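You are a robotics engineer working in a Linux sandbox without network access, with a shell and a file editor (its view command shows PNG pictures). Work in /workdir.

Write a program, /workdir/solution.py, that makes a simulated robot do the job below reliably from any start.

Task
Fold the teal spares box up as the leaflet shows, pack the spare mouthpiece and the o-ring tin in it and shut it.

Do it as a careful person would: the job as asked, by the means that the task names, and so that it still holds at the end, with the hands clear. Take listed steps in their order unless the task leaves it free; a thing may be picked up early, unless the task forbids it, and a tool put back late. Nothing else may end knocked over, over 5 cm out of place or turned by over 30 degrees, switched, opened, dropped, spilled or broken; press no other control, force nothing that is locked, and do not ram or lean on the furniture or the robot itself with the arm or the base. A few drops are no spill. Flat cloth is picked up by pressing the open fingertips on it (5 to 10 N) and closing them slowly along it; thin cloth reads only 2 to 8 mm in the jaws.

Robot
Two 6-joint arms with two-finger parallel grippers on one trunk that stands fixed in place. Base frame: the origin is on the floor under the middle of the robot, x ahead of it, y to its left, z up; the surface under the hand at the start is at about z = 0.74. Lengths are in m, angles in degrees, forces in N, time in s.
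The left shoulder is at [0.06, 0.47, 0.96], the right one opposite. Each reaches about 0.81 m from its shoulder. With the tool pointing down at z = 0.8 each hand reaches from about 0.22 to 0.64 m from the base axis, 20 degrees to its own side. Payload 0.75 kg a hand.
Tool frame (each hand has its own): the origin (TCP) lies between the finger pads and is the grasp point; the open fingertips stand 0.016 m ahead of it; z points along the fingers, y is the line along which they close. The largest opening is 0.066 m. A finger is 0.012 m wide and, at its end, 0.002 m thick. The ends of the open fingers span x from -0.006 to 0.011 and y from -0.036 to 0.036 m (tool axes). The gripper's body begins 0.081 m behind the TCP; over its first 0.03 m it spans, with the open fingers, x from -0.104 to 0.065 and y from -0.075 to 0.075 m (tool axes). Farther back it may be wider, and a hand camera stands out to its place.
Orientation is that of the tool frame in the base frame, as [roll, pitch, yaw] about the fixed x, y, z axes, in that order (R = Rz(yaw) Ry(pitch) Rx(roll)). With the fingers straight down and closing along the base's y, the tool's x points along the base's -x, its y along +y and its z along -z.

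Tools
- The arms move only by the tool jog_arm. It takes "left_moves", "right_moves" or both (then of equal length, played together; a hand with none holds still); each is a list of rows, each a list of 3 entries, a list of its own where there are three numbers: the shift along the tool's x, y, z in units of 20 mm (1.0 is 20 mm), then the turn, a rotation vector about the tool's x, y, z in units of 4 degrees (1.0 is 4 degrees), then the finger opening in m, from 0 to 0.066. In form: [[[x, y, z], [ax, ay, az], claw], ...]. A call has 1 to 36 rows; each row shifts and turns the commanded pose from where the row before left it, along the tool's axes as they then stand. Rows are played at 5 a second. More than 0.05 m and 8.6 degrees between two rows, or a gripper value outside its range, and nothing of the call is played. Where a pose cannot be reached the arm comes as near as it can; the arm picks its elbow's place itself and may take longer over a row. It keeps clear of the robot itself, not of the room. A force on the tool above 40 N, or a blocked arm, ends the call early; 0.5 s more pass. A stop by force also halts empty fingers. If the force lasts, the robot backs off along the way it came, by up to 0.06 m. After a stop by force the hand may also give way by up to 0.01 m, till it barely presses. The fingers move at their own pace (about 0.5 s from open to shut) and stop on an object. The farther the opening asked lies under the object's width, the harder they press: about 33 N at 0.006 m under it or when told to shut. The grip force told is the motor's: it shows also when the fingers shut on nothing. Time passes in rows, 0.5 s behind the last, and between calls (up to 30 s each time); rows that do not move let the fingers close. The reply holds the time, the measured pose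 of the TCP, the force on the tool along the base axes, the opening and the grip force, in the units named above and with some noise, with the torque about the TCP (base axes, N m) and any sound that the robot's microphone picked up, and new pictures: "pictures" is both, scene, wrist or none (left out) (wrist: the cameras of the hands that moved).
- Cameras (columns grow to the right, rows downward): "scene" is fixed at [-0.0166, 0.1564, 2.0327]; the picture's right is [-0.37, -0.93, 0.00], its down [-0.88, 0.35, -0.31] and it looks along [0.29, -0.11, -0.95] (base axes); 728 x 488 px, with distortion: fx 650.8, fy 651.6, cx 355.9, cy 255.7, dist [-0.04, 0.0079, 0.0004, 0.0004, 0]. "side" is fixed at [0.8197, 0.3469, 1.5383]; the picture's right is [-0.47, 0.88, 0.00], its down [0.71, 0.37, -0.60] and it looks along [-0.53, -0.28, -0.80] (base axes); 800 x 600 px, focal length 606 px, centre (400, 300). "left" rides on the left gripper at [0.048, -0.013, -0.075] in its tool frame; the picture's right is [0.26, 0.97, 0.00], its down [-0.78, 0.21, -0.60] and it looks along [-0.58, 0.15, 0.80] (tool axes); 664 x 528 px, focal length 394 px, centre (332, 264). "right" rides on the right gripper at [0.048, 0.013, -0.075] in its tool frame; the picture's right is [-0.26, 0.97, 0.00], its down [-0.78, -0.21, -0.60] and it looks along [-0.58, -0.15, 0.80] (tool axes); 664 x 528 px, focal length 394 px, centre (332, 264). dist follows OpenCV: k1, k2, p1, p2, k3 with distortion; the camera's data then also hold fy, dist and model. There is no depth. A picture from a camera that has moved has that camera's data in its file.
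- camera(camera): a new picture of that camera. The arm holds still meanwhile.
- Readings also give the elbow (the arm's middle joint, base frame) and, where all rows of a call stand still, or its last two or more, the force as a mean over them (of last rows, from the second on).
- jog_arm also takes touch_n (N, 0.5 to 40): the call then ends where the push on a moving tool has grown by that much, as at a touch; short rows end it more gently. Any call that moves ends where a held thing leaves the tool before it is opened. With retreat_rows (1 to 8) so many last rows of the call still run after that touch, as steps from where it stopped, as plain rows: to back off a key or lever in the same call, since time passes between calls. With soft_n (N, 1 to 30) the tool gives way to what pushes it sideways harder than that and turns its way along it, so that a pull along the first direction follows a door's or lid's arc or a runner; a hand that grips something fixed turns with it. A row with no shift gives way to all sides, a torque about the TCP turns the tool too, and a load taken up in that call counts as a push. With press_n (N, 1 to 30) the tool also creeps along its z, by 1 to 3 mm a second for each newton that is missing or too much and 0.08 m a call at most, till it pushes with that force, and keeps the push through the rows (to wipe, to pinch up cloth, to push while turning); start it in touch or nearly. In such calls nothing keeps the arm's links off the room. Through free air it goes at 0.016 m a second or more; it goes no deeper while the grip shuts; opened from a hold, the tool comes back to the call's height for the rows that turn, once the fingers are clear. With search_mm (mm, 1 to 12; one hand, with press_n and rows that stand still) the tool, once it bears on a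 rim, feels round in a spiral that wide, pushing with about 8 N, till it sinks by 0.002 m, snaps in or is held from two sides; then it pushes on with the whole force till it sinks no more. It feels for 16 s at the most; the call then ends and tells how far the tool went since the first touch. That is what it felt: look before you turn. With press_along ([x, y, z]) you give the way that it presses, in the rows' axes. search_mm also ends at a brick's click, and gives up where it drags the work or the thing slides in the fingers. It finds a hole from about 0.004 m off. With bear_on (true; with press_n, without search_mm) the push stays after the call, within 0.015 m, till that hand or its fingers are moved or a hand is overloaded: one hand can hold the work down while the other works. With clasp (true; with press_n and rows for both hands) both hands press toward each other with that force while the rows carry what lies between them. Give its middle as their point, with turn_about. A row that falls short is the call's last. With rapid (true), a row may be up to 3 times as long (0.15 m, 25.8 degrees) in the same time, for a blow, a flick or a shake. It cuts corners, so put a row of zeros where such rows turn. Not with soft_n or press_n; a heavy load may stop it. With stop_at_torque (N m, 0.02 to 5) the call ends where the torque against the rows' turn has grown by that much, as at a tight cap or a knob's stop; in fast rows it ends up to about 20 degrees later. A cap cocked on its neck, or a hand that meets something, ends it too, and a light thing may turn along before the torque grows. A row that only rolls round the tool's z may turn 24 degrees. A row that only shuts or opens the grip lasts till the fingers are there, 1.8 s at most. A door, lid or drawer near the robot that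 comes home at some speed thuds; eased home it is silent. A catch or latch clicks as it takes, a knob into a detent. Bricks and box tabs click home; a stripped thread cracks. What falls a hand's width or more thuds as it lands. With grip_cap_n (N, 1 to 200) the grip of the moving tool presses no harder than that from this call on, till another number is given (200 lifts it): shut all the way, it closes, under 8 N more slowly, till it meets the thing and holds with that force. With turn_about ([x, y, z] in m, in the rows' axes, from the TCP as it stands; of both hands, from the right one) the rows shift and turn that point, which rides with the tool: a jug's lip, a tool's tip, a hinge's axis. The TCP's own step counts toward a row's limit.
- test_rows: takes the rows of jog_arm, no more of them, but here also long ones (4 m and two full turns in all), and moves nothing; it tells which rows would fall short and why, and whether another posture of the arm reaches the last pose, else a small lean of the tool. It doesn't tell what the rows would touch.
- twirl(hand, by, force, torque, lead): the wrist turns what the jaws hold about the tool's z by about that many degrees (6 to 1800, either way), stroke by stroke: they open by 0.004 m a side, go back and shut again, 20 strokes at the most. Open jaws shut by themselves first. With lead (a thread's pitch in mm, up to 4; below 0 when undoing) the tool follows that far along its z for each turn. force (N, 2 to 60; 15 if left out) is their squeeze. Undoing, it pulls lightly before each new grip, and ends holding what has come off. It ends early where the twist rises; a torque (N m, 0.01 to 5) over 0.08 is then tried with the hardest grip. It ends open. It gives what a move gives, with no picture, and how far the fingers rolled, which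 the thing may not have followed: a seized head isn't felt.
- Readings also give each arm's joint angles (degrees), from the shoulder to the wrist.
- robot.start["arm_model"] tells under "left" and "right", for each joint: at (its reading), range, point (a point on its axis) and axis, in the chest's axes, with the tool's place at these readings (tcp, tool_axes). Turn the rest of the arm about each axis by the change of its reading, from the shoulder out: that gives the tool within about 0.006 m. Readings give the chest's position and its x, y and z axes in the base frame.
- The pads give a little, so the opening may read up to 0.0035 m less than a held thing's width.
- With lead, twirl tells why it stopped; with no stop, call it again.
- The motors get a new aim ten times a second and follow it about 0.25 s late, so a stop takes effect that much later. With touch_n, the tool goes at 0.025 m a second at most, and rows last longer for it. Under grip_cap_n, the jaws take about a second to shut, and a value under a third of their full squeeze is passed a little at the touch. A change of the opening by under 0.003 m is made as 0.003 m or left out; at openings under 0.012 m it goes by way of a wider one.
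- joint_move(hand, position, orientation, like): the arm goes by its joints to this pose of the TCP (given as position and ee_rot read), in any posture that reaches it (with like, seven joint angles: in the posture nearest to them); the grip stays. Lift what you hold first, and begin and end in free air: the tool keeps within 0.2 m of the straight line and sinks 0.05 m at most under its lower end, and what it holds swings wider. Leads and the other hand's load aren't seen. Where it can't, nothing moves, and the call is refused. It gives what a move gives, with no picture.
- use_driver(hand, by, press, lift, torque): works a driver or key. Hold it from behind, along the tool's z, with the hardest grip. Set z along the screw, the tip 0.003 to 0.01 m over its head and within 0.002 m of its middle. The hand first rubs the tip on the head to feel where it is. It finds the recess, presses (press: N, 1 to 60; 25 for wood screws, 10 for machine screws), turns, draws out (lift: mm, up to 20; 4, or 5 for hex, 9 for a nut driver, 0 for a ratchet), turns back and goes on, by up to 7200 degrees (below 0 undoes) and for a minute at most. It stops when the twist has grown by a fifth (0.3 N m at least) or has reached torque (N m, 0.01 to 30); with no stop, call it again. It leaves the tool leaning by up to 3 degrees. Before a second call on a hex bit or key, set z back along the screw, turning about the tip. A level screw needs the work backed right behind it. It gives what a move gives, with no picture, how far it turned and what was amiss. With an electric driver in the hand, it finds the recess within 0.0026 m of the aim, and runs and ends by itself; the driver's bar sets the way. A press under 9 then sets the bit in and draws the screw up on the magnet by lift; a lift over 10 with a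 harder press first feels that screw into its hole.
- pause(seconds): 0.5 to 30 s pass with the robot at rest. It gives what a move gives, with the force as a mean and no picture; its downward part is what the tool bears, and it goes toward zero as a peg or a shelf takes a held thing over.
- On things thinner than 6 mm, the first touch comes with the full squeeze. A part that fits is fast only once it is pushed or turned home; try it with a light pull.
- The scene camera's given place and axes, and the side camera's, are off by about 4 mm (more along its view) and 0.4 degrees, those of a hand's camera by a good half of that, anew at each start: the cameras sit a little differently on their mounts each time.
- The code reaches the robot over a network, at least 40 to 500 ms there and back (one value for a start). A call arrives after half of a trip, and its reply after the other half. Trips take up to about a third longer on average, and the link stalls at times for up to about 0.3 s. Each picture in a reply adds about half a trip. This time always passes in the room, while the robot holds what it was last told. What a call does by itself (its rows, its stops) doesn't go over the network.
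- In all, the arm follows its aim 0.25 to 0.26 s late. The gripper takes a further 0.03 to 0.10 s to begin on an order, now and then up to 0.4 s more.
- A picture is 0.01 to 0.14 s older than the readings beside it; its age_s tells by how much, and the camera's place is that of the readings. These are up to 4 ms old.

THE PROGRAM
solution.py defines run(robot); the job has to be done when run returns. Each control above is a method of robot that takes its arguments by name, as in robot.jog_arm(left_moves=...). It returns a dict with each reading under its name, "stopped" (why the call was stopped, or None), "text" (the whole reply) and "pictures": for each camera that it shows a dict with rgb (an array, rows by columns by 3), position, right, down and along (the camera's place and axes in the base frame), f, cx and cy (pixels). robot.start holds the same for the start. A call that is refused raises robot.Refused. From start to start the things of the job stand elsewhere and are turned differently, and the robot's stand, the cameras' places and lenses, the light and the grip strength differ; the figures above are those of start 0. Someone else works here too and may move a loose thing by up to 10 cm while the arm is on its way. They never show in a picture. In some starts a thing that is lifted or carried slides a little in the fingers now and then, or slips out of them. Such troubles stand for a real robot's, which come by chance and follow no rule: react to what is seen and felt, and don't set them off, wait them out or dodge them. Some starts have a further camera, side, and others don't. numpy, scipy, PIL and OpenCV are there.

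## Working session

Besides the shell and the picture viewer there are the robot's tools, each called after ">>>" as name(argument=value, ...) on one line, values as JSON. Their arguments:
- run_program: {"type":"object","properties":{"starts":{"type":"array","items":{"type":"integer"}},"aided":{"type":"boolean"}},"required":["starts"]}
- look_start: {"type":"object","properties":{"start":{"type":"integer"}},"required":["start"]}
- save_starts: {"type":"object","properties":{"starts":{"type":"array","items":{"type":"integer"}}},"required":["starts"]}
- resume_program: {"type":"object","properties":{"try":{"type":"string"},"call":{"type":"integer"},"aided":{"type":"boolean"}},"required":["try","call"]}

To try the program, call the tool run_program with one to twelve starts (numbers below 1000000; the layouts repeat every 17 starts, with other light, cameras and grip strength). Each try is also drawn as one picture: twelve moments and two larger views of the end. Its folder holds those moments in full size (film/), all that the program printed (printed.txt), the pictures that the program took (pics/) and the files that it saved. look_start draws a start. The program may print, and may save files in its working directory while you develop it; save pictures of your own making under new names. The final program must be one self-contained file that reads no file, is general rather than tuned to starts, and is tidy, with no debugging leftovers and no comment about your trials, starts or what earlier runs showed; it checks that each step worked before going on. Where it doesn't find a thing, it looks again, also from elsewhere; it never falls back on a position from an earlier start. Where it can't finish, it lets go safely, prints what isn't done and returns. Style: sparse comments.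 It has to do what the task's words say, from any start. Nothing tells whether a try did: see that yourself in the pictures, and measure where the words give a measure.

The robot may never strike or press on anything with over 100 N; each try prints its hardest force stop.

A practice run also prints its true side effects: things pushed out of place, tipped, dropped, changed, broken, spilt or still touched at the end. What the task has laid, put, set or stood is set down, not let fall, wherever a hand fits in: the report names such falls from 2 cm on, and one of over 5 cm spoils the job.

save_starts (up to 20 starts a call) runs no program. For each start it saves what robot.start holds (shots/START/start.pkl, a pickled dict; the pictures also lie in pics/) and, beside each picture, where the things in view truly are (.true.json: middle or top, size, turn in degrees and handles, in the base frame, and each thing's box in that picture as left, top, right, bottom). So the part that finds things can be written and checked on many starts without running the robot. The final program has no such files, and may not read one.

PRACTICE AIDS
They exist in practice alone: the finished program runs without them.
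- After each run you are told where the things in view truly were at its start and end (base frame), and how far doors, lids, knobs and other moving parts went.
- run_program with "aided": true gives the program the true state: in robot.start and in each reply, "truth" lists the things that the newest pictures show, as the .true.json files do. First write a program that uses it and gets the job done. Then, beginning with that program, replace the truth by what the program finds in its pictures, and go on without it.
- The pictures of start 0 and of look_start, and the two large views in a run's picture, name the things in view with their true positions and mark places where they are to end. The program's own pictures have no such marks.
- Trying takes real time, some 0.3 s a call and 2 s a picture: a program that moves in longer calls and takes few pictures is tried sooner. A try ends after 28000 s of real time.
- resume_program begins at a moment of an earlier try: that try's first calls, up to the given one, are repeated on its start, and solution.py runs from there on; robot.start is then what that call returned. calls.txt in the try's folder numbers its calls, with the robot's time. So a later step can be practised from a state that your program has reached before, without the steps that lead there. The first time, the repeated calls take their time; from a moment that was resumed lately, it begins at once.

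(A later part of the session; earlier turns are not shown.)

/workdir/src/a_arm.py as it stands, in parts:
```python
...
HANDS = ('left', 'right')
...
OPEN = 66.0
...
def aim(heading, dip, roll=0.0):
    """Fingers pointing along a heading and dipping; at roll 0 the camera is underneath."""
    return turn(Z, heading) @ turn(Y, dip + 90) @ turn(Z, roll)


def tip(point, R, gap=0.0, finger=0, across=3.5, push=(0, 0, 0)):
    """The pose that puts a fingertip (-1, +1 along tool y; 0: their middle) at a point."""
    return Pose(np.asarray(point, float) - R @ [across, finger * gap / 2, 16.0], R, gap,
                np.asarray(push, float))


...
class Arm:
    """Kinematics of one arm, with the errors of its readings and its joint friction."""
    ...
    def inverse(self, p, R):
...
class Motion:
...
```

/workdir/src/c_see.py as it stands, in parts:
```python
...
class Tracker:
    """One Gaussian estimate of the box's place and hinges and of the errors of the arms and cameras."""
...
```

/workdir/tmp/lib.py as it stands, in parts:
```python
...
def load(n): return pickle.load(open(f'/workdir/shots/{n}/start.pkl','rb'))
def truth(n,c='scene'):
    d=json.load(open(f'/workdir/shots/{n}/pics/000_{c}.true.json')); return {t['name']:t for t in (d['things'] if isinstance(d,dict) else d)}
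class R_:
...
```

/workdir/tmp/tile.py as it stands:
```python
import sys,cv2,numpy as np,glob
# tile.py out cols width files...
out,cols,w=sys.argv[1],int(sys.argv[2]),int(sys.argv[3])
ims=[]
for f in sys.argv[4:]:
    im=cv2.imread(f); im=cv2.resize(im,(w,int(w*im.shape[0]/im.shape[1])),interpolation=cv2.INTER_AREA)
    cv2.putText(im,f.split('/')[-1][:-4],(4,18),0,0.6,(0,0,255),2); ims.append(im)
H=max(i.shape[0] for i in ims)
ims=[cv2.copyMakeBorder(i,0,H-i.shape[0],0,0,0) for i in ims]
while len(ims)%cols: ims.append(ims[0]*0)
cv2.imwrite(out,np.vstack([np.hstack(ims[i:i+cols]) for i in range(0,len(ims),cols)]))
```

```bash
cd /workdir; cat dev/g3.py dev/g4.py dev/devkit.py dev/dry.py; cat mk.sh; cat tmp/lib.py tmp/crop.py
```

```text
def lift_lid(b,F=4,N=5):
    e=lambda a:np.array([0,cos(a),sin(a)])
    P=lambda v,w,f=(0,0,0),dip=83,gap=50:tip([0,v,w],aim(-90,dip,-90),gap,1,4.2,f)
    b.fly(left=P(282,50))
    A=lambda a,r,dip,F,up=1:P(113.7+r*cos(a),r*sin(a)-.5,-F*e(a)+up*e(a+90),dip)
    for k in range(3):
        b.go(left=[P(280,15),P(277,3)]); b.go(left=[P(276,0),P(276,-.5,(0,0,-N))],step=2,rows=2)
        b.go(left=[P(271.7,-.5,(0,-N,-N)),P(271.7,-.5,(0,-F-N*.7,-N))],step=2,rows=2); print(b.at('left',1))
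        b.go(left=[A(2,158,83,F),A(4,157.5,80,F),A(7,157,70,F),A(10,156,57,F),A(13,155,45,F),A(16,153,37,F*.7),A(19,149,31,F*.4),A(22,143,28,0,.5)],step=6,rows=2); b.see('side','   lift '+b.at('left',1))
        if b.eye['lid']+b.eye['back']+b.eye['flap']>12: break
        b.go(left=[P(284,58,dip=50),P(284,40)])
    else: raise Failed('no lift')
def back_up(b,to,l=.28,top=84):
    b.go(left=FL(12,10,8,30,n=13),step=6); b.go(left=FL(12,10,8,0),rows=4); b.see('side','   pinch '+b.at('left'))
    C=lambda a:FL(a,np.interp(a,[12,top],[10,25]),np.interp(a,[12,40,60,top],[8,0,0,-10]))
    b.go(left=[C(a) for a in np.linspace(12,50,7)]); slide(b,to,left=C(50),right=HF(f=1)); b.go(right=HF()); b.see('side','   slid')
    b.go(left=[C(a) for a in np.linspace(50,top,8)]); b.see('side','   up '+b.at('left')); b.wait(6)
    b.go(left=mix((top,25,-10),(54,60,0),8)); b.see('side','   lid '+b.at('left')); b.wait(6)
    b.go(left=mix((54,60,0),(50,28,0),6)); b.grip('left',40); b.go(left=FL(50,28,0,40,-25)); b.see('side','back')
def mix(a,c,n,**k): return [FL(*(np.array(a)+t*(np.array(c)-a)),**k) for t in np.linspace(0,1,n)]
def HF(w=34,gap=0,f=6,out=0,lean=45):
    p=tip([8,-57.3,w],turn(Y,-lean)@aim(90,91,90),gap,0,4.2,(0,0,-f)); return p._replace(p=p.p+out*Z)
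def hold_front(b,to=None):
    b.fly(right=HF(gap=30,f=0,out=55)); b.go(right=HF(gap=30,f=0)); b.grip('right',0)
    if to is not None: slide(b,to,right=HF(f=0)); b.see('side','slid')
    b.go(right=HF())
def wing(b,s,top=153,dwell=7,tilt=15,r=38,d=78,flip=1):
    n=named('wing',s); bk,l=b.eye['back'],b.eye['lid']
    def P(a,gap=0,out=0): 
        p=tip([s*(77.5+r),113.7+d,0],aim(-90-s*tilt,0,-90*s*flip),gap)
        return on(n,p._replace(p=p.p-out*p.R[:,2]),back=bk,lid=l,**{n:a})
    a0=b.eye[n]; b.fly(left=P(a0,44,95)); b.go(left=P(a0,44)); b.grip('left',0); b.see('side','   pinch '+b.at('left'))
    b.go(left=[P(a) for a in np.linspace(a0,top,16)]); b.see('side','   top '+b.at('left')); b.wait(dwell)
    b.go(left=[P(a) for a in np.linspace(top,95,7)]); b.grip('left',24); b.go(left=P(95,24,95)); b.see('side',n)
def flap(b,top=108,dwell=7):
    bk,l,f=b.eye['back'],b.eye['lid'],b.eye['flap']
    b.fly(left=FL(bk,l,f,44,-35)); b.go(left=FL(bk,l,f,44)); b.grip('left',0)
    b.go(left=mix((bk,l,f),(20,9,top),14)); b.see('side','   top '+b.at('left')); b.wait(dwell)
    b.go(left=mix((20,9,top),(54,12,60),10)); b.see('side','   up '+b.at('left')); b.wait(2)
    b.go(left=mix((54,12,60),(40,15,62),4)); b.grip('left',30); b.go(left=FL(40,15,62,30,-25)); b.see('side','flap')
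def let_go(b):
    b.go(right=HF(f=0)); b.grip('right',30); b.go(right=HF(gap=30,f=0,out=70))
def ev(a): return np.array([0,cos(a),sin(a)])
def shut(b,r=30):
    H=np.array([0,59.7,.8])
    def L(bk,l,off=0,f=0,F=0):
        U=H+54*ev(bk)+r*ev(bk+l)+(1.2+off)*ev(bk+l-90); low=H+41*ev(90)+1.2*ev(0); d=U-low
        if bk<90: dip,gap=22,np.clip(U[2]-38,0,44)
        else: dip,gap=max(np.degrees(np.arctan2(-d[1],d[2])),22),np.linalg.norm(d)
        return tip(U,aim(-90,dip,-90),gap,-1,4.2,f*ev(bk+l+90)-F*Y)
    R=lambda p,f=(0,0,0):tip(p,aim(90,38),50,0,4.2,f)
    bk,l,f=b.eye['back'],b.eye['lid'],b.eye['flap']
    p=L(bk,l,12); b.fly(right=R([0,-110,90]),left=p._replace(p=p.p+[0,110,40])); b.go(right=[R([0,-80,44]),R([0,-62.5,44])],left=[p._replace(p=p.p+[0,70,0]),p]); b.see('side','   ready')
    b.go(left=[L(a,np.interp(a,[bk,90],[l,34]),0,np.interp(a,[bk,90],[0,1.5])) for a in np.linspace(bk,90,9)],right=R([0,-62.5,44],(0,1.5,0))); b.see('side','   back '+b.at('left',-1))
    b.go(left=[L(90,a,0,2,2) for a in np.linspace(36,56,5)],right=R([0,-62.5,44],(0,3,0))); b.see('side','   lid '+b.at('left',-1)); b.mark('half')
    def K(l,f,r=28,off=0,F=0): return R(H+54*Z+111.8*ev(90+l)+r*ev(90+l+f)+(2+off)*ev(l+f),F*ev(180+l+f))
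    b.go(left=L(90,56,0,2,0),right=[R([0,-95,50]),R([0,-100,95]),K(56,f,off=10)]); b.see('side','   free')
    b.go(right=[K(56,a,F=(a-f)/13) for a in np.linspace(f,104,7)],left=L(90,56,0,1.5,2)); b.see('side','   flap '+b.at('right'))
    way=[(60,105),(64,105),(68,104),(72,102)]
    b.go(right=[K(*a,r=np.interp(a[0],[56,72],[28,20]),F=3.2) for a in way],left=[L(90,a[0],0,2.5,3) for a in way],rows=2); b.see('side','   in '+b.at('right'))
    b.go(right=[R([0,-75,74]),R([0,-80,44]),R([0,-62.5,44])],left=L(90,74,0,3,0)); b.see('side','   off')
    b.go(left=[L(90,a,0,4,2) for a in np.linspace(78,90,4)]+[L(90,90,0,8,2)],right=R([0,-62.5,44],(0,2,0))); b.see('side','   shut'); b.wait(8)
    p=L(90,90); b.go(left=[p,p._replace(p=p.p+[0,10,8]),p._replace(p=p.p+[0,40,70])],right=[R([0,-62.5,44]),R([0,-70,44]),R([0,-110,90])]); b.see('side','end'); b.wait(10); b.see('side','later')


# ======== development only
import pickle, copy, os
np.set_printoptions(precision=1, suppress=True, linewidth=200)
TN={'front':'front wall','top':'wall top','inner':'inner wall','back':'back wall','lid':'lid','flap':'lid flap'}
for _s,_n in(('+','right'),('-','left')):
    TN.update({'side'+_s:_n+' side','front ear'+_s:_n+' front ear','back ear'+_s:_n+' back ear','wing'+_s:_n+' lid wing'})
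SH={'front':'FW','top':'WT','inner':'IW','back':'BW','lid':'LID','flap':'FL','side+':'S+','side-':'S-','front ear+':'F+','front ear-':'F-','back ear+':'B+','back ear-':'B-','wing+':'W+','wing-':'W-'}
PIV={'front':(0,-59.6),'back':(0,59.6),'side-':(-81,0),'side+':(81,0),'lid':(0,113.7),'flap':(0,225.5),'top':(0,-113.7),'inner':(0,-118.3),'wing-':(-77.5,170.1),'wing+':(77.5,170.1)}
def things(r):
    t=r.get('truth') or []
    if isinstance(t,dict): t=t['things']
    return {x['name'].replace('teal spares box','').strip():x for x in t}
def true_shape(T,old):
    s=np.array(old,float)
    for i,h in enumerate(HINGES):
        if TN[h] in T: s[3+i]=T[TN[h]]['now']
    if '' in T: s[2]=T['']['yaw'] if abs(T['']['yaw']-s[2])>2 else s[2]
    from scipy.optimize import least_squares
    N=list(PANELS); free=[0,1,2]+[3+HINGES.index(h) for h in('back','lid','front','top') if TN[h] not in T]; s0=s.copy()
    def res(z):
        q=s0.copy(); q[free]=z; R,t=placements(q); o=[(z-s0[free])*.02]
        for h,p in PIV.items():
            if TN[h] in T: k=N.index(h); o.append((R[k]@np.r_[p,0]+t[k]-1000*np.array(T[TN[h]]['pivot']))*[1,1,.5])
        if '' in T: o+=[q[:2]-1000*np.array(T['']['centre'][:2]),[(q[2]-T['']['yaw'])*.8]]
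        return np.concatenate(o)
    s[free]=least_squares(res,s[free]).x
    return s
def show(s,old=None):
    old=np.zeros(SHAPE) if old is None else old
    return ('[%.1f %.1f %.1f] '%tuple(s[:3]) if abs(s-old)[:3].max()>.6 else '')+' '.join('%s%.0f'%(SH[h],a) for h,a,o in zip(HINGES,s[3:],old[3:]) if abs(round(a)-round(o))>=1)
class Count:
    def __init__(s,robot,n=0): s._r=robot; s.n=n; s.start=robot.start; s.Refused=robot.Refused
    def __getattr__(s,k):
        if k.startswith('_'): raise AttributeError(k)
        f=getattr(s._r,k)
        def g(**kw):
            s.n+=1; r=f(**kw)
            for l in r['text'].split('\n'):
                if k!='test_rows' and k!='camera' and not l.startswith(('time_s','left_','right_','chest','left joints','right joints','stop')): print('   TEXT',l[:200])
            if r.get('stopped'): print('   STOP',r['stopped'][:90])
            return r
        return g
class Dev(Motion):
    def __init__(s,robot):
        super().__init__(robot); s.eye=Tracker(s); s.true=true_shape(things(robot.start),np.zeros(SHAPE)); s.snaps={}; s.sync()
    def sync(s):
        for i in range(SHAPE): s.eye.loosen(i,0.4 if i<2 else 0.15 if i==2 else 0.4,s.true[i])
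    def see(s,cam='side',tag='',fit=False):
        r=s.robot.camera(camera=cam); s.T=things(r); s.true=true_shape(s.T,s.true); s.sync(); pic=Picture(cam,r['pictures'][cam])
        b=s.T.get('',{}); extra=' TILT%s z%.0f'%(b['tilt'],b['centre'][2]*1000) if b and (b['tilt'] or b['centre'][2]>0.7415) else ''
        if fit:
            s.eye.update([pic]); extra+=' fit %d %.2f'%s.eye.fit
        if tag is not None: print('#%d'%s.robot.n,tag,show(s.true,s.__dict__.get('shown'))+extra); s.shown=s.true.copy()
        return pic
    def wait(s,t):
        while t>0: s.take(s.robot.pause(seconds=max(min(t,30),.5))); t-=30
    def W(s,pose):
        Q=turn(Z,s.true[2]); return Pose(np.r_[s.true[:2],TABLE]+Q@pose.p,Q@pose.R,pose.gap,Q@pose.push)
    def go(s,step=25.,rows=1,**ways):
        return s.move(step,rows,**{h:s.W(w) if isinstance(w,Pose) else [s.W(p) for p in w] for h,w in ways.items()})
    def fly(s,**t): return s.swing(**{h:s.W(p) for h,p in t.items()})
    def at(s,h,finger=0,across=4.2):
        a=s.arms[h];p=a.here();Q=turn(Z,s.true[2])
        return '%s tip %s off %s F %s o%.1f'%(h[0],Q.T@(p.p+p.R@[across,finger*p.gap/2,16]-np.r_[s.true[:2],TABLE]),Q.T@(p.p-a.goal.p),np.round(Q.T@a.force).astype(int),p.gap)
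    def mark(s,tag=''):
        rb,sn,rp=s.robot,s.snaps,s.reply; s.robot=s.snaps=None; s.reply={k:v for k,v in rp.items() if k not in('pictures','truth')}
        sn[rb.n]=dict(arms={h:copy.deepcopy(a.__dict__) for h,a in s.arms.items()},x=s.eye.x.copy(),cov=s.eye.cov.copy(),carried=s.eye.carried,true=s.true.copy())
        for d in sn[rb.n]['arms'].values():
            for k in('goal','read'): d[k]=tuple(d[k])
        s.robot,s.snaps=rb,sn; pickle.dump(sn,open('snaps.pkl','wb')); print('MARK',tag,rb.n)
def begin(robot,res=None):
    if not res: return Dev(Count(robot))
    sn=pickle.load(open(f'/workdir/runs/{res[0]}/snaps.pkl','rb'));d=sn[res[1]]
    st=int(res[0].split('start')[1]); c=Count(robot,res[1]); c.start=pickle.load(open('/workdir/shots/0/start.pkl','rb'))
    b=Dev(c); b.snaps={k:v for k,v in sn.items() if k<=res[1]}; b.true=d['true']; b.eye.x[:]=d['x']; b.eye.cov=d['cov']; b.eye.carried=d['carried']
    for h,a in b.arms.items():
        e=a.error; a.__dict__.update(d['arms'][h]); a.error=e; a.goal=Pose(*a.goal); a.read=Pose(*a.read)
    return b
def run(robot):
    try: main(robot)
    except Failed as e: print('FAILED',e)
# dry run: python3 dev/dry.py fN [x y yaw]   (kinematic checks only)
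import sys,pickle,inspect,numpy as np
from scipy.spatial import cKDTree
G={}
src=''.join(open('/workdir/dev/%s.py'%n).read() for n in('arm','model','devkit'))
exec(compile(src,'lib','exec'),G)
for n in sys.argv[1].split(','): exec(compile(open('/workdir/dev/%s.py'%n).read(),n,'exec'),G)
Arm,Pose,Rotation=G['Arm'],G['Pose'],G['Rotation']
def boxpts(x,y,z,n=4):
    g=np.array(np.meshgrid(*[np.linspace(*r,n) for r in(x,y,z)])).reshape(3,-1).T; return g
BODY=np.vstack([boxpts((-25,25),(-75,75),(-111,-81),6),boxpts((-104,-25),(-25,25),(-130,-81)),boxpts((25,65),(-30,30),(-100,-68)),boxpts((-35,35),(-38,38),(-200,-111))])
def fingers(gap):
    o=[]
    for z in np.linspace(16,-81,14):
        t=min((16-z)/61,1); x0,x1,th=-1-32*t,9.3+14.7*t,1+22*t
        for s in(1,-1):
            for x in(x0,(x0+x1)/2,x1):
                for y in(0,th): o.append([x if y==0 else 4+(x-4)*.6,s*(gap/2+y),z])
    return np.array(o)
class Fake:
    Refused=RuntimeError
    def __init__(s):
        s.start=pickle.load(open('/workdir/shots/0/start.pkl','rb')); s.r={k:v for k,v in s.start.items() if k!='pictures'}; s.A={h:Arm(h) for h in G['HANDS']}; s.P={}
        for h,a in s.A.items(): a.take(s.start); s.P[h]=a.read
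        s.b=None; s.log={}
    def reply(s):
        for h,p in s.P.items(): s.r.update({h+'_position':p.p/1000,h+'_ee_rot':Rotation.from_matrix(p.R).as_euler('xyz',degrees=True),h+'_opening':p.gap/1000})
        s.r['text']=''; return dict(s.r)
    def check(s,P):
        fr=[f for f in inspect.stack(0) if f.filename not in('lib',__file__,'dev/dry.py') and f.function!='main']; key=(fr[-1].function+str([v for k,v in list(fr[-1].frame.f_locals.items())[1:3] if isinstance(v,int)]),fr[0].lineno) if fr else ('main',0)
        d=s.log.setdefault(key,{}); C={}
        def lo(k,v): d[k]=min(d.get(k,1e9),v)
        for h,p in P.items():
            q=s.A[h].inverse(p.p,p.R); B=BODY@p.R.T+p.p; F=fingers(p.gap)@p.R.T+p.p; H=h[0]
            w=p.p-199.7*p.R[:,2]; el=s.A[h].shoulder+305.9*G['aim'](-s.A[h].side*q[0],q[1]+11.3-90)[:,2]
            ax=np.linspace(w+30*(w-el)/300,el,12); ring=np.array([[1,0,0],[-1,0,0],[0,1,0],[0,-1,0],[0,0,1],[0,0,-1],[.7,.7,0],[.7,-.7,0],[-.7,.7,0],[-.7,-.7,0]])*38; C[h]=np.vstack([B,F,(ax[:,None]+ring).reshape(-1,3)]); lo(H+'q5',min(q[4],146-q[4])); lo(H+'q46',175-max(abs(q[3]),abs(q[5]))); lo(H+'q2',70-q[1]); lo(H+'reach',604-np.linalg.norm(p.p-199.7*p.R[:,2]-s.A[h].shoulder))
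            lo(H+'tab',B[:,2].min()-740); lo(H+'ftab',F[:,2].min()-740)
            A=np.vstack([B,F]); lo(H+'slab',np.hypot(np.maximum(A[:,0]-185,0),np.maximum(A[:,2]-845,0)).min())
            d[H+'leaf']=max(d.get(H+'leaf',0),(A[:,0]-(A[:,2]-740)*0.72).max())
        lo('hh',cKDTree(C['left']).query(C['right'])[0].min())
    def jog_arm(s,**kw):
        n=len(next(iter(kw.values())))
        for i in range(n):
            for h in s.P:
                if h+'_moves' in kw:
                    t,w,g=kw[h+'_moves'][i]; p=s.P[h]
                    assert np.linalg.norm(t)<2.5 and np.linalg.norm(w)<2.15,(t,w)
                    s.P[h]=Pose(p.p+p.R@np.array(t)*20,p.R@Rotation.from_rotvec(np.array(w)*4,degrees=True).as_matrix(),g*1000)
            s.check(s.P)
        return s.reply()
    def joint_move(s,hand,position,orientation):
        s.P[hand]=Pose(np.array(position)*1000,Rotation.from_euler('xyz',orientation,degrees=True).as_matrix(),s.P[hand].gap); return s.reply()
    def pause(s,seconds): return s.reply()
fake=Fake(); Dev=G['Dev']
Arm.bend=lambda s,q,p:np.zeros(6); Arm.learn=lambda s:None
Dev.see=lambda s,*a,**k:None; Dev.mark=lambda s,*a:None; Dev.dry=True
def begin(robot,res=None):
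    b=Dev(robot); b.true[:3]=[float(v) for v in sys.argv[2:5]] or [400,-20,0]
    for a in b.arms.values(): a.sag[:]=0; a.friction[:]=0; a.restart()
    b.eye.x[3:G['SHAPE']]=20; G['park'](b); fake.log.clear(); return b
G['begin']=begin; G['print']=lambda *a,**k:print(*a) if a and a[0]=='FAILED' else None
G['run'](fake)
LIM=dict(q5=18,q46=15,q2=5,reach=15,tab=8,ftab=-4,slab=20,hh=15); leaf=0
for k,d in fake.log.items():
    bad={n:round(float(v)) for n,v in d.items() if n[1:]!='leaf' and v<LIM[n if n=='hh' else n[1:]]}; leaf=max(leaf,d['lleaf'],d['rleaf'])
    if bad: print(k,bad)
print('leaflet foot must lie beyond x=%.0f'%leaf)
cd /workdir; (cat dev/arm.py dev/model.py dev/devkit.py; for n in "$@"; do cat dev/$n.py; done) > solution.py
import numpy as np,pickle,json,glob,time
exec(''.join(open('/workdir/src/%s.py'%n).read() for n in('a_arm','b_box','c_see')))
np.set_printoptions(precision=1,suppress=True,linewidth=200)
def load(n): return pickle.load(open(f'/workdir/shots/{n}/start.pkl','rb'))
def truth(n,c='scene'):
    d=json.load(open(f'/workdir/shots/{n}/pics/000_{c}.true.json')); return {t['name']:t for t in (d['things'] if isinstance(d,dict) else d)}
class R_:
    def __init__(s,st): s.start=st
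import sys,cv2,numpy as np,glob,json,os
# crop.py run cols scale ids...   (crops side/scene pictures round the box)
run=glob.glob('/workdir/runs/%s_*'%sys.argv[1])[0]; cols=int(sys.argv[2]); sc=float(sys.argv[3]); o=[]
for k in sys.argv[4:]:
    f=sorted(glob.glob(run+'/pics/*.png'))[int(k)] if k.lstrip('-').isdigit() else sorted(glob.glob(run+'/'+k))[0]
    im=cv2.imread(f)
    if 'side' in f or 'scene' in f:
        c=json.load(open(f[:-4]+'.json')); q=(np.array([0.40,0.0,0.79])-c['position'])@np.c_[c['right'],c['down'],c['along']]
        x,y=int(c['f']*q[0]/q[2]+c['cx']),int(c['f']*q[1]/q[2]+c['cy']); r=int(c['f']*0.22/q[2])
        im=cv2.copyMakeBorder(im,300,300,300,300,0)[300+y-int(r*.8):300+y+int(r*.8),300+x-r:300+x+r]
    im=cv2.resize(im,(int(400*sc),int(320*sc)),interpolation=cv2.INTER_CUBIC); cv2.putText(im,os.path.basename(f)[:-4],(4,16),0,0.5,(0,0,255),1); o.append(im)
while len(o)%cols: o.append(o[0]*0)
cv2.imwrite('/workdir/tmp/a.png',np.vstack([np.hstack(o[i:i+cols]) for i in range(0,len(o),cols)]))
```

View /workdir/start0/pics/000_scene.png

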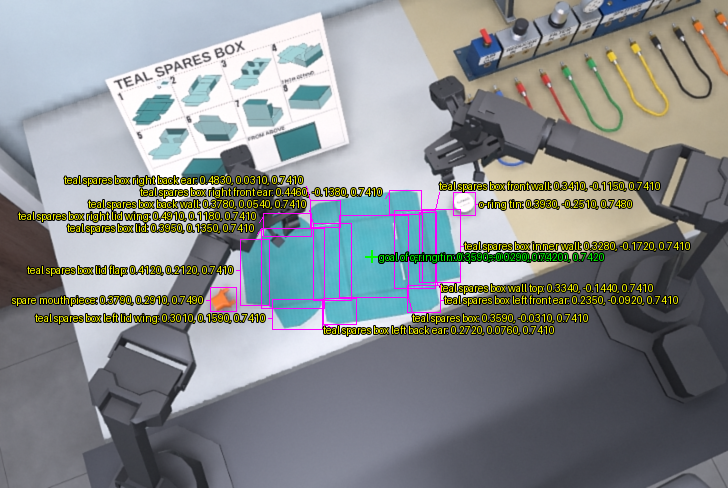

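```bash
cd /workdir; for f in dev/f*.py; do echo "## $f"; cat $f; done; ls runs | tail -22; cat runs/037*/printed.txt | cut -c1-170; cat runs/028*/printed.txt | cut -c1-170
```

```text
## dev/f1.py
def run(robot):
    b=begin(robot)
    rng=np.random.default_rng(0); log=[]
    for h,s in(('right',-1),('left',1)):
        a=b.arms[h]
        b.place(h,b.W(tip([0,s*200,200],aim(-90*s,55),OPEN))); print(h,b.at(h),a.inverse(*a.read[:2])-a.joints, b.reply[h+'_joint angles'],a.inverse(*a.read[:2]))
    for R0 in ((55,0),(80,-90)):
        P={h:np.array([0,s*120,70.]) for h,s in(('right',-1),('left',1))};R={h:aim(-90*s,R0[0],R0[1]*s) for h,s in(('right',-1),('left',1))}
        b.fly(**{h:tip(P[h],R[h],OPEN) for h in HANDS})
        for k in range(25):
            q0={h:b.arms[h].joints.copy() for h in HANDS}
            for h,s in(('right',-1),('left',1)):
                d=rng.normal(size=3);d*=rng.choice([2,5,15,40])/np.linalg.norm(d);P[h]=np.clip(P[h]+d,[-60,s*130-30,30],[80,s*130+30,120])
            b.go(**{h:tip(P[h],R[h],OPEN) for h in HANDS},rows=2)
            for rep in range(1+(k%5==0)):
                if rep: b.take(b.robot.pause(seconds=1))
                for h in HANDS:
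                    a=b.arms[h];q=a.inverse(*a.read[:2]);log.append(dict(h=h,rep=rep,dq=a.joints-q0[h],q=q,want=a.joints.copy(),cmd=a.inverse(*a.command),slack=a.slack.copy(),off=a.here().p-a.goal.p,J=b.reply[h+'_joint angles']))
    pickle.dump(log,open('log.pkl','wb'))
## dev/f2.py
def run(robot):
    b=begin(robot); survey(b); b.mark('survey'); log=[]
    for h,P,R in(('right',[170,-120,0],aim(90,50)),('right',[170,-120,0],aim(45,70)),('left',[170,230,0],aim(-90,50))):
        a=b.arms[h]; P=np.array(P,float)
        b.fly(**{h:tip(P+[0,0,40],R)}); b.go(**{h:tip(P+[0,0,8],R)},step=10); print(b.at(h))
        for d in([0,0,4],[0,0,0],[0,0,-4],[0,0,-8],[0,0,-12],[6,0,-14],[-6,0,-14],[0,6,-14],[0,-6,-14],[0,0,-20],[0,0,-8],[0,0,10]):
            b.go(**{h:tip(P+d,R)},rows=2); print(d,b.at(h))
            q=a.inverse(*a.read[:2]);log.append(dict(h=h,q=q,cmd=a.inverse(*a.command),F=a.force,T=b.reply[h+'_torque'],sag=a.sag*a.levers(q)))
        b.go(**{h:tip(P+[0,0,80],R)})
    pickle.dump(log,open('log.pkl','wb'))
## dev/f3.py
RES=('014_start0',31)
def main(robot):
    b=begin(robot,RES)
    for s in(1,-1): side(b,s,5,146,30)
    b.mark('sides')
    for e in(-1,1):
        for s in(1,-1): ear(b,s,e)
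        park(b)
    b.mark('ears'); front(b); b.mark('front'); roll(b); b.mark('rolled')
## dev/f4.py
RES=('027_start0',139)
def main(robot):
    b=begin(robot,RES); latch(b); b.see('side','x'); b.mark('latched')
    G=lambda w,gap:tip([0,-57.3,w],aim(90,60),gap)
    b.fly(right=G(90,0)); b.go(right=[G(58,0),G(55,0)._replace(push=np.array([0,0,-10]))],step=5)
    s=e=1;r=31;n='back ear+'
    def P(a,gap=0,w=37): return tip([s*(81-r*sin(a)),e*(57.2+r*cos(a)),w],aim(s*e*(a-90),90),gap)
    b.fly(left=P(88,30,85)); b.go(left=P(88,30))
    for top,dw in((70,0),(50,0),(30,0),(90,0),(90,8),(120,8),(45,8),(90,8)):
        a0=b.eye[n]; b.go(left=P(a0,30)); b.grip('left',0); b.go(left=[P(a) for a in np.linspace(a0,top,8)]); b.wait(dw)
        m=(a0+top)/2; b.go(left=[P(a) for a in np.linspace(top,m,4)]); b.grip('left',50); b.see('side','%d %d'%(top,dw))
## dev/f5.py
RES=('036_start0',212)
def main(robot):
    b=begin(robot,RES)
    if hasattr(b,'dry'): hold_front(b); b.eye.x[3:SHAPE]=0; b.eye.expect('back',46,1); b.eye.expect('lid',26,1)
    flap(b); let_go(b); b.go(left=tip([0,230,210],aim(-90,70,-90),30)); b.mark('flap')
    if hasattr(b,'dry'): b.eye.expect('back',38,1); b.eye.expect('lid',18,1); b.eye.expect('flap',62,1)
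    shut(b)
## dev/f6.py
RES=('029_start0',149)
def main(robot):
    b=begin(robot,RES); hold_front(b,np.array([350,-45,0.]))
    e=lambda a:np.array([0,cos(a),sin(a)]); arm=b.arms['left']
    for (N,seat,F,dip) in[(2.5,0,4,84),(5,0,4,84),(5,0,2,84),(2.5,0,4,90),(5,0,4,90),(4,7,4,90),(5,0,4,96),(5,0,6,72)]:
        P=lambda v,w,f=(0,0,0),dip=dip,gap=50:tip([0,v,w],aim(-90,dip,-90),gap,1,4.2,f)
        A=lambda a,r,dip,F,up=1:P(113.7+r*cos(a),r*sin(a)-.5,-F*e(a)+up*e(a+90),dip)
        def vw():
            p=arm.here(); q=turn(Z,-b.true[2])@(p.p+p.R@[4.2,25,16]-np.r_[b.true[:2],TABLE]); return '%.1f,%.1f'%(q[1]-271.7,q[2])
        b.fly(left=P(282,40)); out=[]
        for k in range(4):
            b.go(left=[P(280,15),P(277,3)]); b.go(left=[P(276,0),P(276,-.5,(0,0,-N))],step=2,rows=2); o=vw()
            b.go(left=[P(271.7,-.5,(0,-N,-N)),P(271.7,-.5,(0,-F-N/2,-N))],step=2,rows=2); o+=' '+vw()
            if seat: b.go(left=P(271.7,-.5,(0,-F-2,-seat)),rows=2); o+=' '+vw()
            b.go(left=[A(2,158,dip,F),A(4,157.5,dip,F),A(7,157,dip,F)],step=6,rows=2); b.see('side',None); o+=' >%.0f'%(b.eye['lid']+b.eye['back']); out.append(o)
            b.go(left=[P(284,22),P(284,20)]); b.see('side',None)
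        print(N,seat,F,dip,' | '.join(out))
016_start0
017_start0
018_start0
019_start0
020_start0
021_start0
022_start0
023_start0
024_start0
025_start0
026_start0
027_start0
028_start0
029_start0
030_start0
031_start0
032_start0
033_start0
034_start0
035_start0
036_start0
037_start0
#217    top l tip [ -1.2 185.2  92.4] off [-1.2 -2.3 -0.1] F [-3  3  1] o0.7 [343.9 29.7 -0.9] FW90 WT89 IW91 BW14 LID18 FL103 S+90 F+90 B+90 W+90 S-90 F-90 B-90 W-90
#220    up l tip [ -0.5 118.5 167.6] off [-0.6 -1.7 -1.8] F [-4  5  0] o0.7 BW46 LID23 FL56 TILT1 z742
#225 flap BW30 LID24 FL60 S-89
MARK flap 229
#233    ready [345.1 30.6 -2.6] BW28
#235    back l tip [-1.2 44.2 77.8] off [-1.4  0.4 -2.6] F [-1  2 -1] o42.5 [346.5 33.2 -2.5] BW89 LID40
#237    lid l tip [-2.7 34.6 69.8] off [-2.6 -1.2 -2.4] F [-1  3 -2] o39.2 [345.9 35.3 -2.8] BW90 LID60
MARK half 237
#239    free [344.7 34.8 -2.4] LID58
#241    flap r tip [ -3.4 -43.4  90.5] off [-3.4  1.  -1.2] F [-1 -4  2] o50.0 [343.8 32.6 -2.7] LID54 FL113
#243    in r tip [ -2.2 -48.5  69.7] off [-2.1  2.2  0.1] F [0 0 2] o50.0 [344.3 28.3 -2.5] LID66 FL121
#245    off LID74 FL100
#247    shut [343.4 30.6 -2.5] LID93 FL87
#250 end [343.4 31.9 -2.6] BW88
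#252 later 
go 18.4 r tip [ -0.2 -56.2  14. ] off [-0.1  0.9  2.4] F [2 4 1] o6.1 [90.4, 71.7, 108.5, 90.9]
8 18.5 r tip [ -0.2 -56.1  13.7] off [-0.2 -0.5  2.1] F [ 1 -1 17] o6.5 [90.4, 72.0, 108.2, 90.9]
16 18.8 r tip [  0.  -56.   13.1] off [ 0.  -0.3  1.5] F [ 1  0 24] o6.5 [90.4, 79.1, 101.4, 90.9]
   TEXT heard: click, click
22 19.5 r tip [ -0.4 -56.1  10.7] off [-0.4 -0.5 -0.9] F [ 3  3 27] o6.5 [90.4, 87.5, 93.0, 90.9]
28 19.7 r tip [ -1.4 -56.2   5. ] off [-1.3 -0.6 -6.6] F [ 6  7 28] o6.5 [90.4, 87.9, 92.6, 90.9]
open 0.0 r tip [ -2.4 -45.7   3.5] off [-3.1 -1.8 -6.6] F [1 1 0] o30.2 [89.5, 86.6, 92.6, 90.9]
```

```bash
cd /workdir; python3 - <<'E'
import sys; sys.path.insert(0,'tmp')
exec(open('tmp/lib.py').read())
for n in range(17):
    T=truth(n); S=truth(n,'side') if glob.glob(f'shots/{n}/pics/000_side.true.json') else {}
    T={**S,**T}
    b=T['teal spares box']; m=T.get('spare mouthpiece'); t=T.get('o-ring tin')
    f=lambda x:'-' if x is None else '%4.0f %4.0f %4.0f'%(x['centre'][0]*1000,x['centre'][1]*1000,x['yaw'])
    print(n,f(b),'|',f(m),'|',f(t), [k for k in T if 'teal' not in k and k not in('spare mouthpiece','o-ring tin')], bool(S))
print(truth(0)['spare mouthpiece'],truth(0)['o-ring tin'])
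E
cat runs/022*/printed.txt | cut -c1-170 | head -70
```

```text
0  359  -31  -12 |  379  291   10 |  393 -251  -88 [] True
1  298   14   23 |  315  303    6 |  345 -227 -112 [] True
2  277  100  -23 |  320  405    0 |  325 -131  -89 [] True
3  377   -2   25 |  377  295   -4 |  372 -233 -104 [] True
4  404   55  -15 |  450  399   -6 |  459 -164  -66 [] True
5  323   50   28 |  398  337  -25 |  378 -184 -100 [] True
6  371 -112    0 |  346  234   -3 |  370 -315  -90 [] True
7  384   59  -34 |  390  362   -5 |  389 -169  -80 [] True
8  478   -2  -10 |  455  326    5 |  460 -217  -93 [] True
9  304   42    7 |  320  355    0 |  341 -186  -64 ['spares box leaflet'] True
10  425  -92  -12 |  459  229  -25 |  490 -318  -66 [] True
11  389 -123   -1 |  337  202  -10 |  366 -351  -72 ['blue hose'] True
12  297  -43   15 |  330  246   24 |  354 -313 -114 ['spares box leaflet'] True
13  410 -109   21 |  427  206   29 |  426 -336  -95 ['blue hose'] True
14  396  -89    9 |  394  242    2 |  451 -318  -84 [] True
15  435  -48   20 |  430  289  -27 |  470 -265  -90 [] True
16  336  -25   -3 |  355  300   17 |  282 -252 -129 ['spares box leaflet'] True
{'name': 'spare mouthpiece', 'centre': [0.379, 0.291, 0.749], 'size': [0.044, 0.042, 0.018], 'yaw': 10.0, 'tilt': 0, 'foot_top_z': [0.74, 0.758], 'box': [210, 287, 236, 311]} {'name': 'o-ring tin', 'centre': [0.393, -0.251, 0.748], 'size': [0.045, 0.045, 0.017], 'yaw': -88.0, 'tilt': 0, 'foot_top_z': [0.74, 0.757], 'box': [453, 192, 475, 215]}
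#74 dragged l tip [  0.2 101.6   1.6] off [0.3 1.5 1. ] F [ 4 -2  6] o0.0r tip [  -0.4 -101.     0.6] off [-0.4 -0.9  0. ] F [ 4 -1  6] o0.0 [360.9 -0.3 -0.5] WT1 S+88 F+
#76 dragged 
MARK dragged 77
#86 front ear+ [361.9 -0.4 -0.5] S+89 F+90
#95 front ear- [362.8 -0.6 -0.3] F+89 S-88 F-89
#105 back ear+ WT-0 IW1 S+90 B+89 F-88
#117 back ear- FW-1 IW0 S+89 B-87
MARK ears 118
r tip [  -0.3 -177.    -1.2] off [-0.2 -1.  -0.8] F [ 2  0 10] o65.9
r tip [  -2.9 -170.9   -0.7] off [-2.6  0.6 -0.3] F [-2 -6  0] o65.9
#124    lift r tip [  -3.2 -147.8   42.3] off [-3.2 -0.  -2.7] F [-1 -4  0] o65.9 [363.9 0.7 0.0] FW5 WT28 IW22
MARK front 126
#129    high r tip [  2.5 -77.4  89.6] off [ 2.4 -2.5 -0.4] F [-3 -3  1] o0.0 FW65 WT20 IW15
#131    rest FW29 WT11 IW8
#133    up r tip [ -3.2 -64.5  43.8] off [-3.2  1.7  1.5] F [-2 -2  3] o0.0 FW85 WT10 IW7 F-89
#135    open r tip [ -2.  -64.2  42.3] off [-1.9  2.2  0.2] F [ 0 -2 -3] o58.3 FW90 WT19 IW13 F+91 F-91
MARK open 135
#137    50 r tip [ -1.8 -35.2  91.5] off [-1.9  0.7 -0.3] F [ 0 -1 -1] o58.7 WT20 IW14 F+90 F-90
#139    70 r tip [ -0.9 -27.2  78.3] off [-1.1  0.2  0.7] F [ 0 -1 -1] o51.8 WT34 IW21
#141    90 r tip [ -0.1 -22.5  65.7] off [-0.3  1.2  2.4] F [-2 -5  3] o46.8 WT53
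#143    110 r tip [  0.1 -23.9  51. ] off [-0.1  1.1  2.2] F [-2 -4  2] o38.9 WT76 S-89
#145    130 r tip [  0.8 -29.   40.8] off [0.8 0.1 4.2] F [-2 -5  4] o32.0 WT94 S+90 S-90
FAILED stopped in row 3 (right hand): the held thing left the tool; the commanded pose is now the measured one
```

```bash
cd /workdir; cat > tmp/items.py <<'E'
exec(open('/workdir/tmp/lib.py').read())
tiles=[]
for n in range(17):
    st=load(n)
    for cam,name in(('left','spare mouthpiece'),('right','o-ring tin')):
        T=truth(n,cam)
        if name in T:
            l,t,r,b=T[name]['box']; im=np.array(st['pictures'][cam]['rgb'])[:,:,::-1]
            if l>2 and t>2 and r<660 and b<525:
                cx,cy,h=(l+r)//2,(t+b)//2,max(r-l,b-t)//2+12
                im=cv2.copyMakeBorder(im,200,200,200,200,0)[200+cy-h:200+cy+h,200+cx-h:200+cx+h]
                tiles.append((cam,cv2.resize(im,(200,200),interpolation=cv2.INTER_CUBIC)))
L=[t for c,t in tiles if c=='left'][:6]; R=[t for c,t in tiles if c=='right'][:6]
for o in(L,R):
    while len(o)<6:o.append(np.zeros((200,200,3),np.uint8))
cv2.imwrite('/workdir/tmp/a.png',np.vstack([np.hstack(L),np.hstack(R)]))
E
python3 tmp/items.py; python3 - <<'E'
exec(open('/workdir/tmp/lib.py').read())
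for n in range(17):
    st=load(n); print(n,np.array(st['left_position'])*1000,np.array(st['right_position'])*1000,np.array(st['left_ee_rot']),np.array(st['pictures']['scene']['position'])*1000,list(st['pictures']))
E
```

```text
0 [386.1 157.7 980.7] [ 367.4 -197.9 1008.8] [179.2  -1.  179.8] [ -16.6  156.4 2032.7] ['scene', 'right', 'left', 'side']
1 [ 316.   158.7 1050.2] [ 333.9 -114.7 1049.8] [179.2  -0.8 179.8] [ 160.9  -13.9 1716.2] ['scene', 'right', 'left', 'side']
2 [ 396.5  341.4 1065.5] [ 286.7  -30.9 1040.1] [179.5  -1.1 179.9] [ 145.8  315.6 1713.2] ['scene', 'right', 'left', 'side']
3 [ 322.5  144.6 1014.5] [ 265.7 -114.1 1067. ] [179.   -0.8 179.9] [ 188.4  -87.8 1734.1] ['scene', 'right', 'left', 'side']
4 [390.9 309.5 998.3] [ 284.6  -41.2 1051.3] [179.5  -1.  179.9] [ 104.6  259.2 1661.8] ['scene', 'right', 'left', 'side']
5 [ 404.8  296.2 1050. ] [ 336.8 -104.   990.4] [ 179.4   -0.9 -180. ] [  71.8   31.7 1702.7] ['scene', 'right', 'left', 'side']
6 [348.5  57.7 962.9] [ 363.4 -271.3 1060.8] [178.9  -0.7 179.7] [  60.4  -38.8 1698.8] ['scene', 'right', 'left', 'side']
7 [ 377.3  229.8 1041.9] [348.4 -41.7 985.1] [179.2  -0.9 179.9] [ 449.1  146.6 1775.4] ['scene', 'right', 'left', 'side']
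8 [ 324.1  140.7 1041.6] [ 322.4 -144.  1053.7] [179.   -0.9 179.7] [ 565.9 -174.8 1718.8] ['scene', 'right', 'left', 'side']
9 [ 426.9  329.1 1005.1] [ 349.1  -42.1 1002.8] [ 179.5   -1.2 -180. ] [  61.6   49.5 1705.3] ['scene', 'right', 'left', 'side']
10 [337.5 105.7 984. ] [ 361.5 -208.9  988.7] [179.   -0.8 179.8] [ 231.3 -170.  1716.9] ['scene', 'right', 'left', 'side']
11 [ 351.    38.  1028.2] [ 419.5 -365.6 1028.3] [178.9  -0.8 179.6] [ 184.1 -219.3 1722.3] ['scene', 'right', 'left', 'side']
12 [ 333.4  118.5 1026.5] [ 357.4 -216.1 1002.3] [179.   -0.7 179.8] [ 100.5  -31.6 1731. ] ['scene', 'right', 'left', 'side']
13 [347.5  60.2 965.8] [ 446.1 -378.8 1014.3] [178.9  -0.8 179.8] [  87.    54.3 2044.6] ['scene', 'right', 'left', 'side']
14 [ 280.9   69.8 1061.6] [ 367.9 -198.4 1031.8] [178.9  -0.7 179.7] [ 254.9 -139.1 1730.1] ['scene', 'right', 'left', 'side']
15 [ 267.5  111.9 1063.5] [ 360.  -209.9  976.7] [179.   -0.6 179.9] [ 397.9   72.1 1745.5] ['scene', 'right', 'left', 'side']
16 [386.9 155.  970.6] [ 315.  -159.8 1072.7] [179.3  -1.  179.8] [ 122.8   21.7 1727.5] ['scene', 'right', 'left', 'side']Traceback (most recent call last):
  File "/workdir/tmp/items.py", line 8, in <module>
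    l,t,r,b=T[name]['box']; im=np.array(st['pictures'][cam]['rgb'])[:,:,::-1]
            ~~~~~~~^^^^^^^
KeyError: 'box'
```

View /workdir/tmp/a.png

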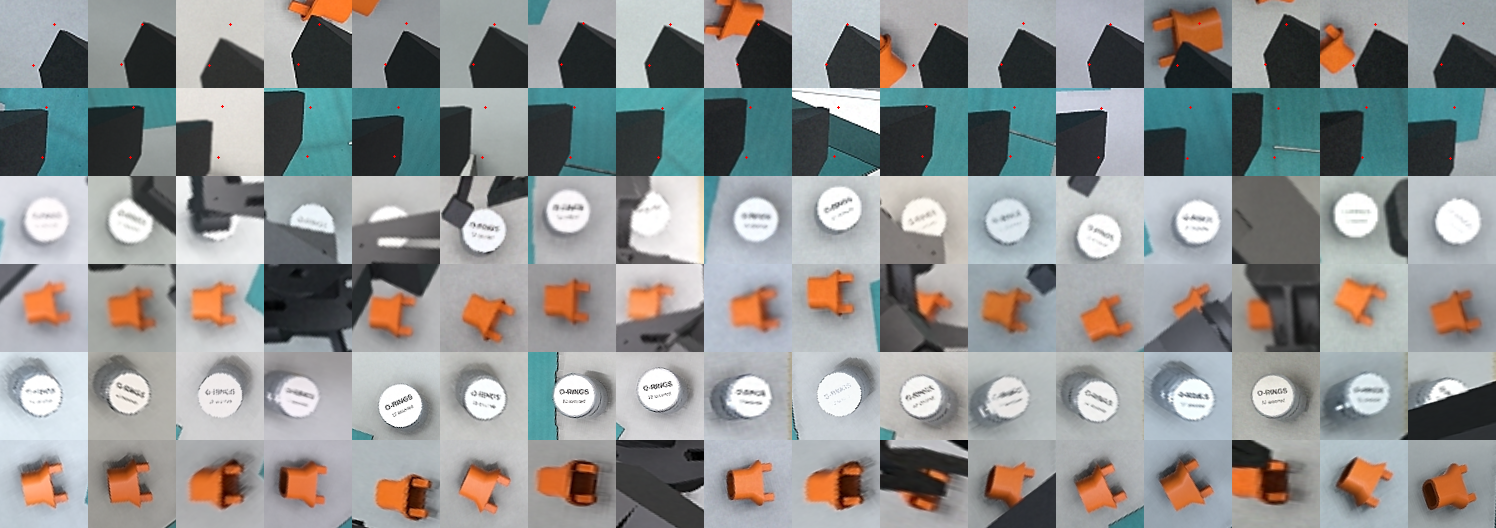

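```bash
cd /workdir; python3 - <<'E'
exec(open('/workdir/tmp/lib.py').read())
st=load(0); m=Motion(R_(st)); T=Tracker(m)
for h in HANDS:
    off,ax=T.carried[h]; R=aim(0,55); print(h,off,'cam rel tcp',R@off,'along',R@ax[:,2], 'dip',np.degrees(np.arcsin(-(R@ax[:,2])[2])))
print(st['pictures']['left']['position'],st['pictures']['left']['along'],st['left_position'],st['left_ee_rot'])
print(Rotation.from_euler('xyz',st['left_ee_rot'],degrees=True).as_matrix(), aim(0,90))
E
```

```text
left [ 46.9 -12.6 -74.4] cam rel tcp [-81.  -12.6  34.1] along [ 0.9  0.2 -0.3] dip 19.056165352934425
right [ 47.4  12.  -75.5] cam rel tcp [-82.1  12.   34.7] along [ 0.9 -0.2 -0.3] dip 19.14837611947781
[0.3 0.1 1.1] [ 0.6  0.2 -0.8] [0.3861, 0.1577, 0.9807] [179.2, -1.0, 179.8]
[[-1.  0. -0.]
 [ 0.  1.  0.]
 [ 0.  0. -1.]] [[-1.  0.  0.]
 [ 0.  1.  0.]
 [-0.  0. -1.]]
```

View /workdir/start0/pics/000_side.png

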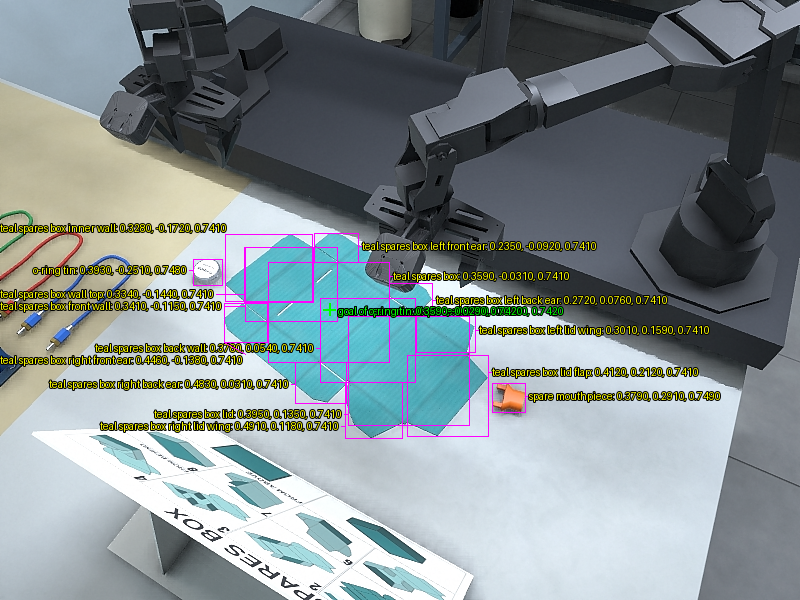

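```bash
cd /workdir; python3 - <<'E'
exec(open('/workdir/tmp/lib.py').read())
st=load(0)
for j in st['arm_model']['left']['joints'] if 'joints' in st['arm_model']['left'] else st['arm_model']['left']: print(j)
a=Arm('left')
for p,d,h in(((360,470,1000),70,0),((380,450,980),60,-10),((400,470,980),55,0)):
    t=tip(p,aim(h,d),OPEN); print(a.inverse(t.p,t.R))
E
python3 tmp/tile.py tmp/a.png 4 480 shots/{1,2,4,7,8,11,13,15}/pics/000_scene.png
```

```text
at
range
point
axis
slides
tcp
tool_axes
[ -0.  -23.6 124.2   0.   59.4   0. ]
[  0.5 -24.5 131.8  -6.9  43.2  13.3]
[ -0.  -23.3 132.9   0.   35.4   0. ]
```

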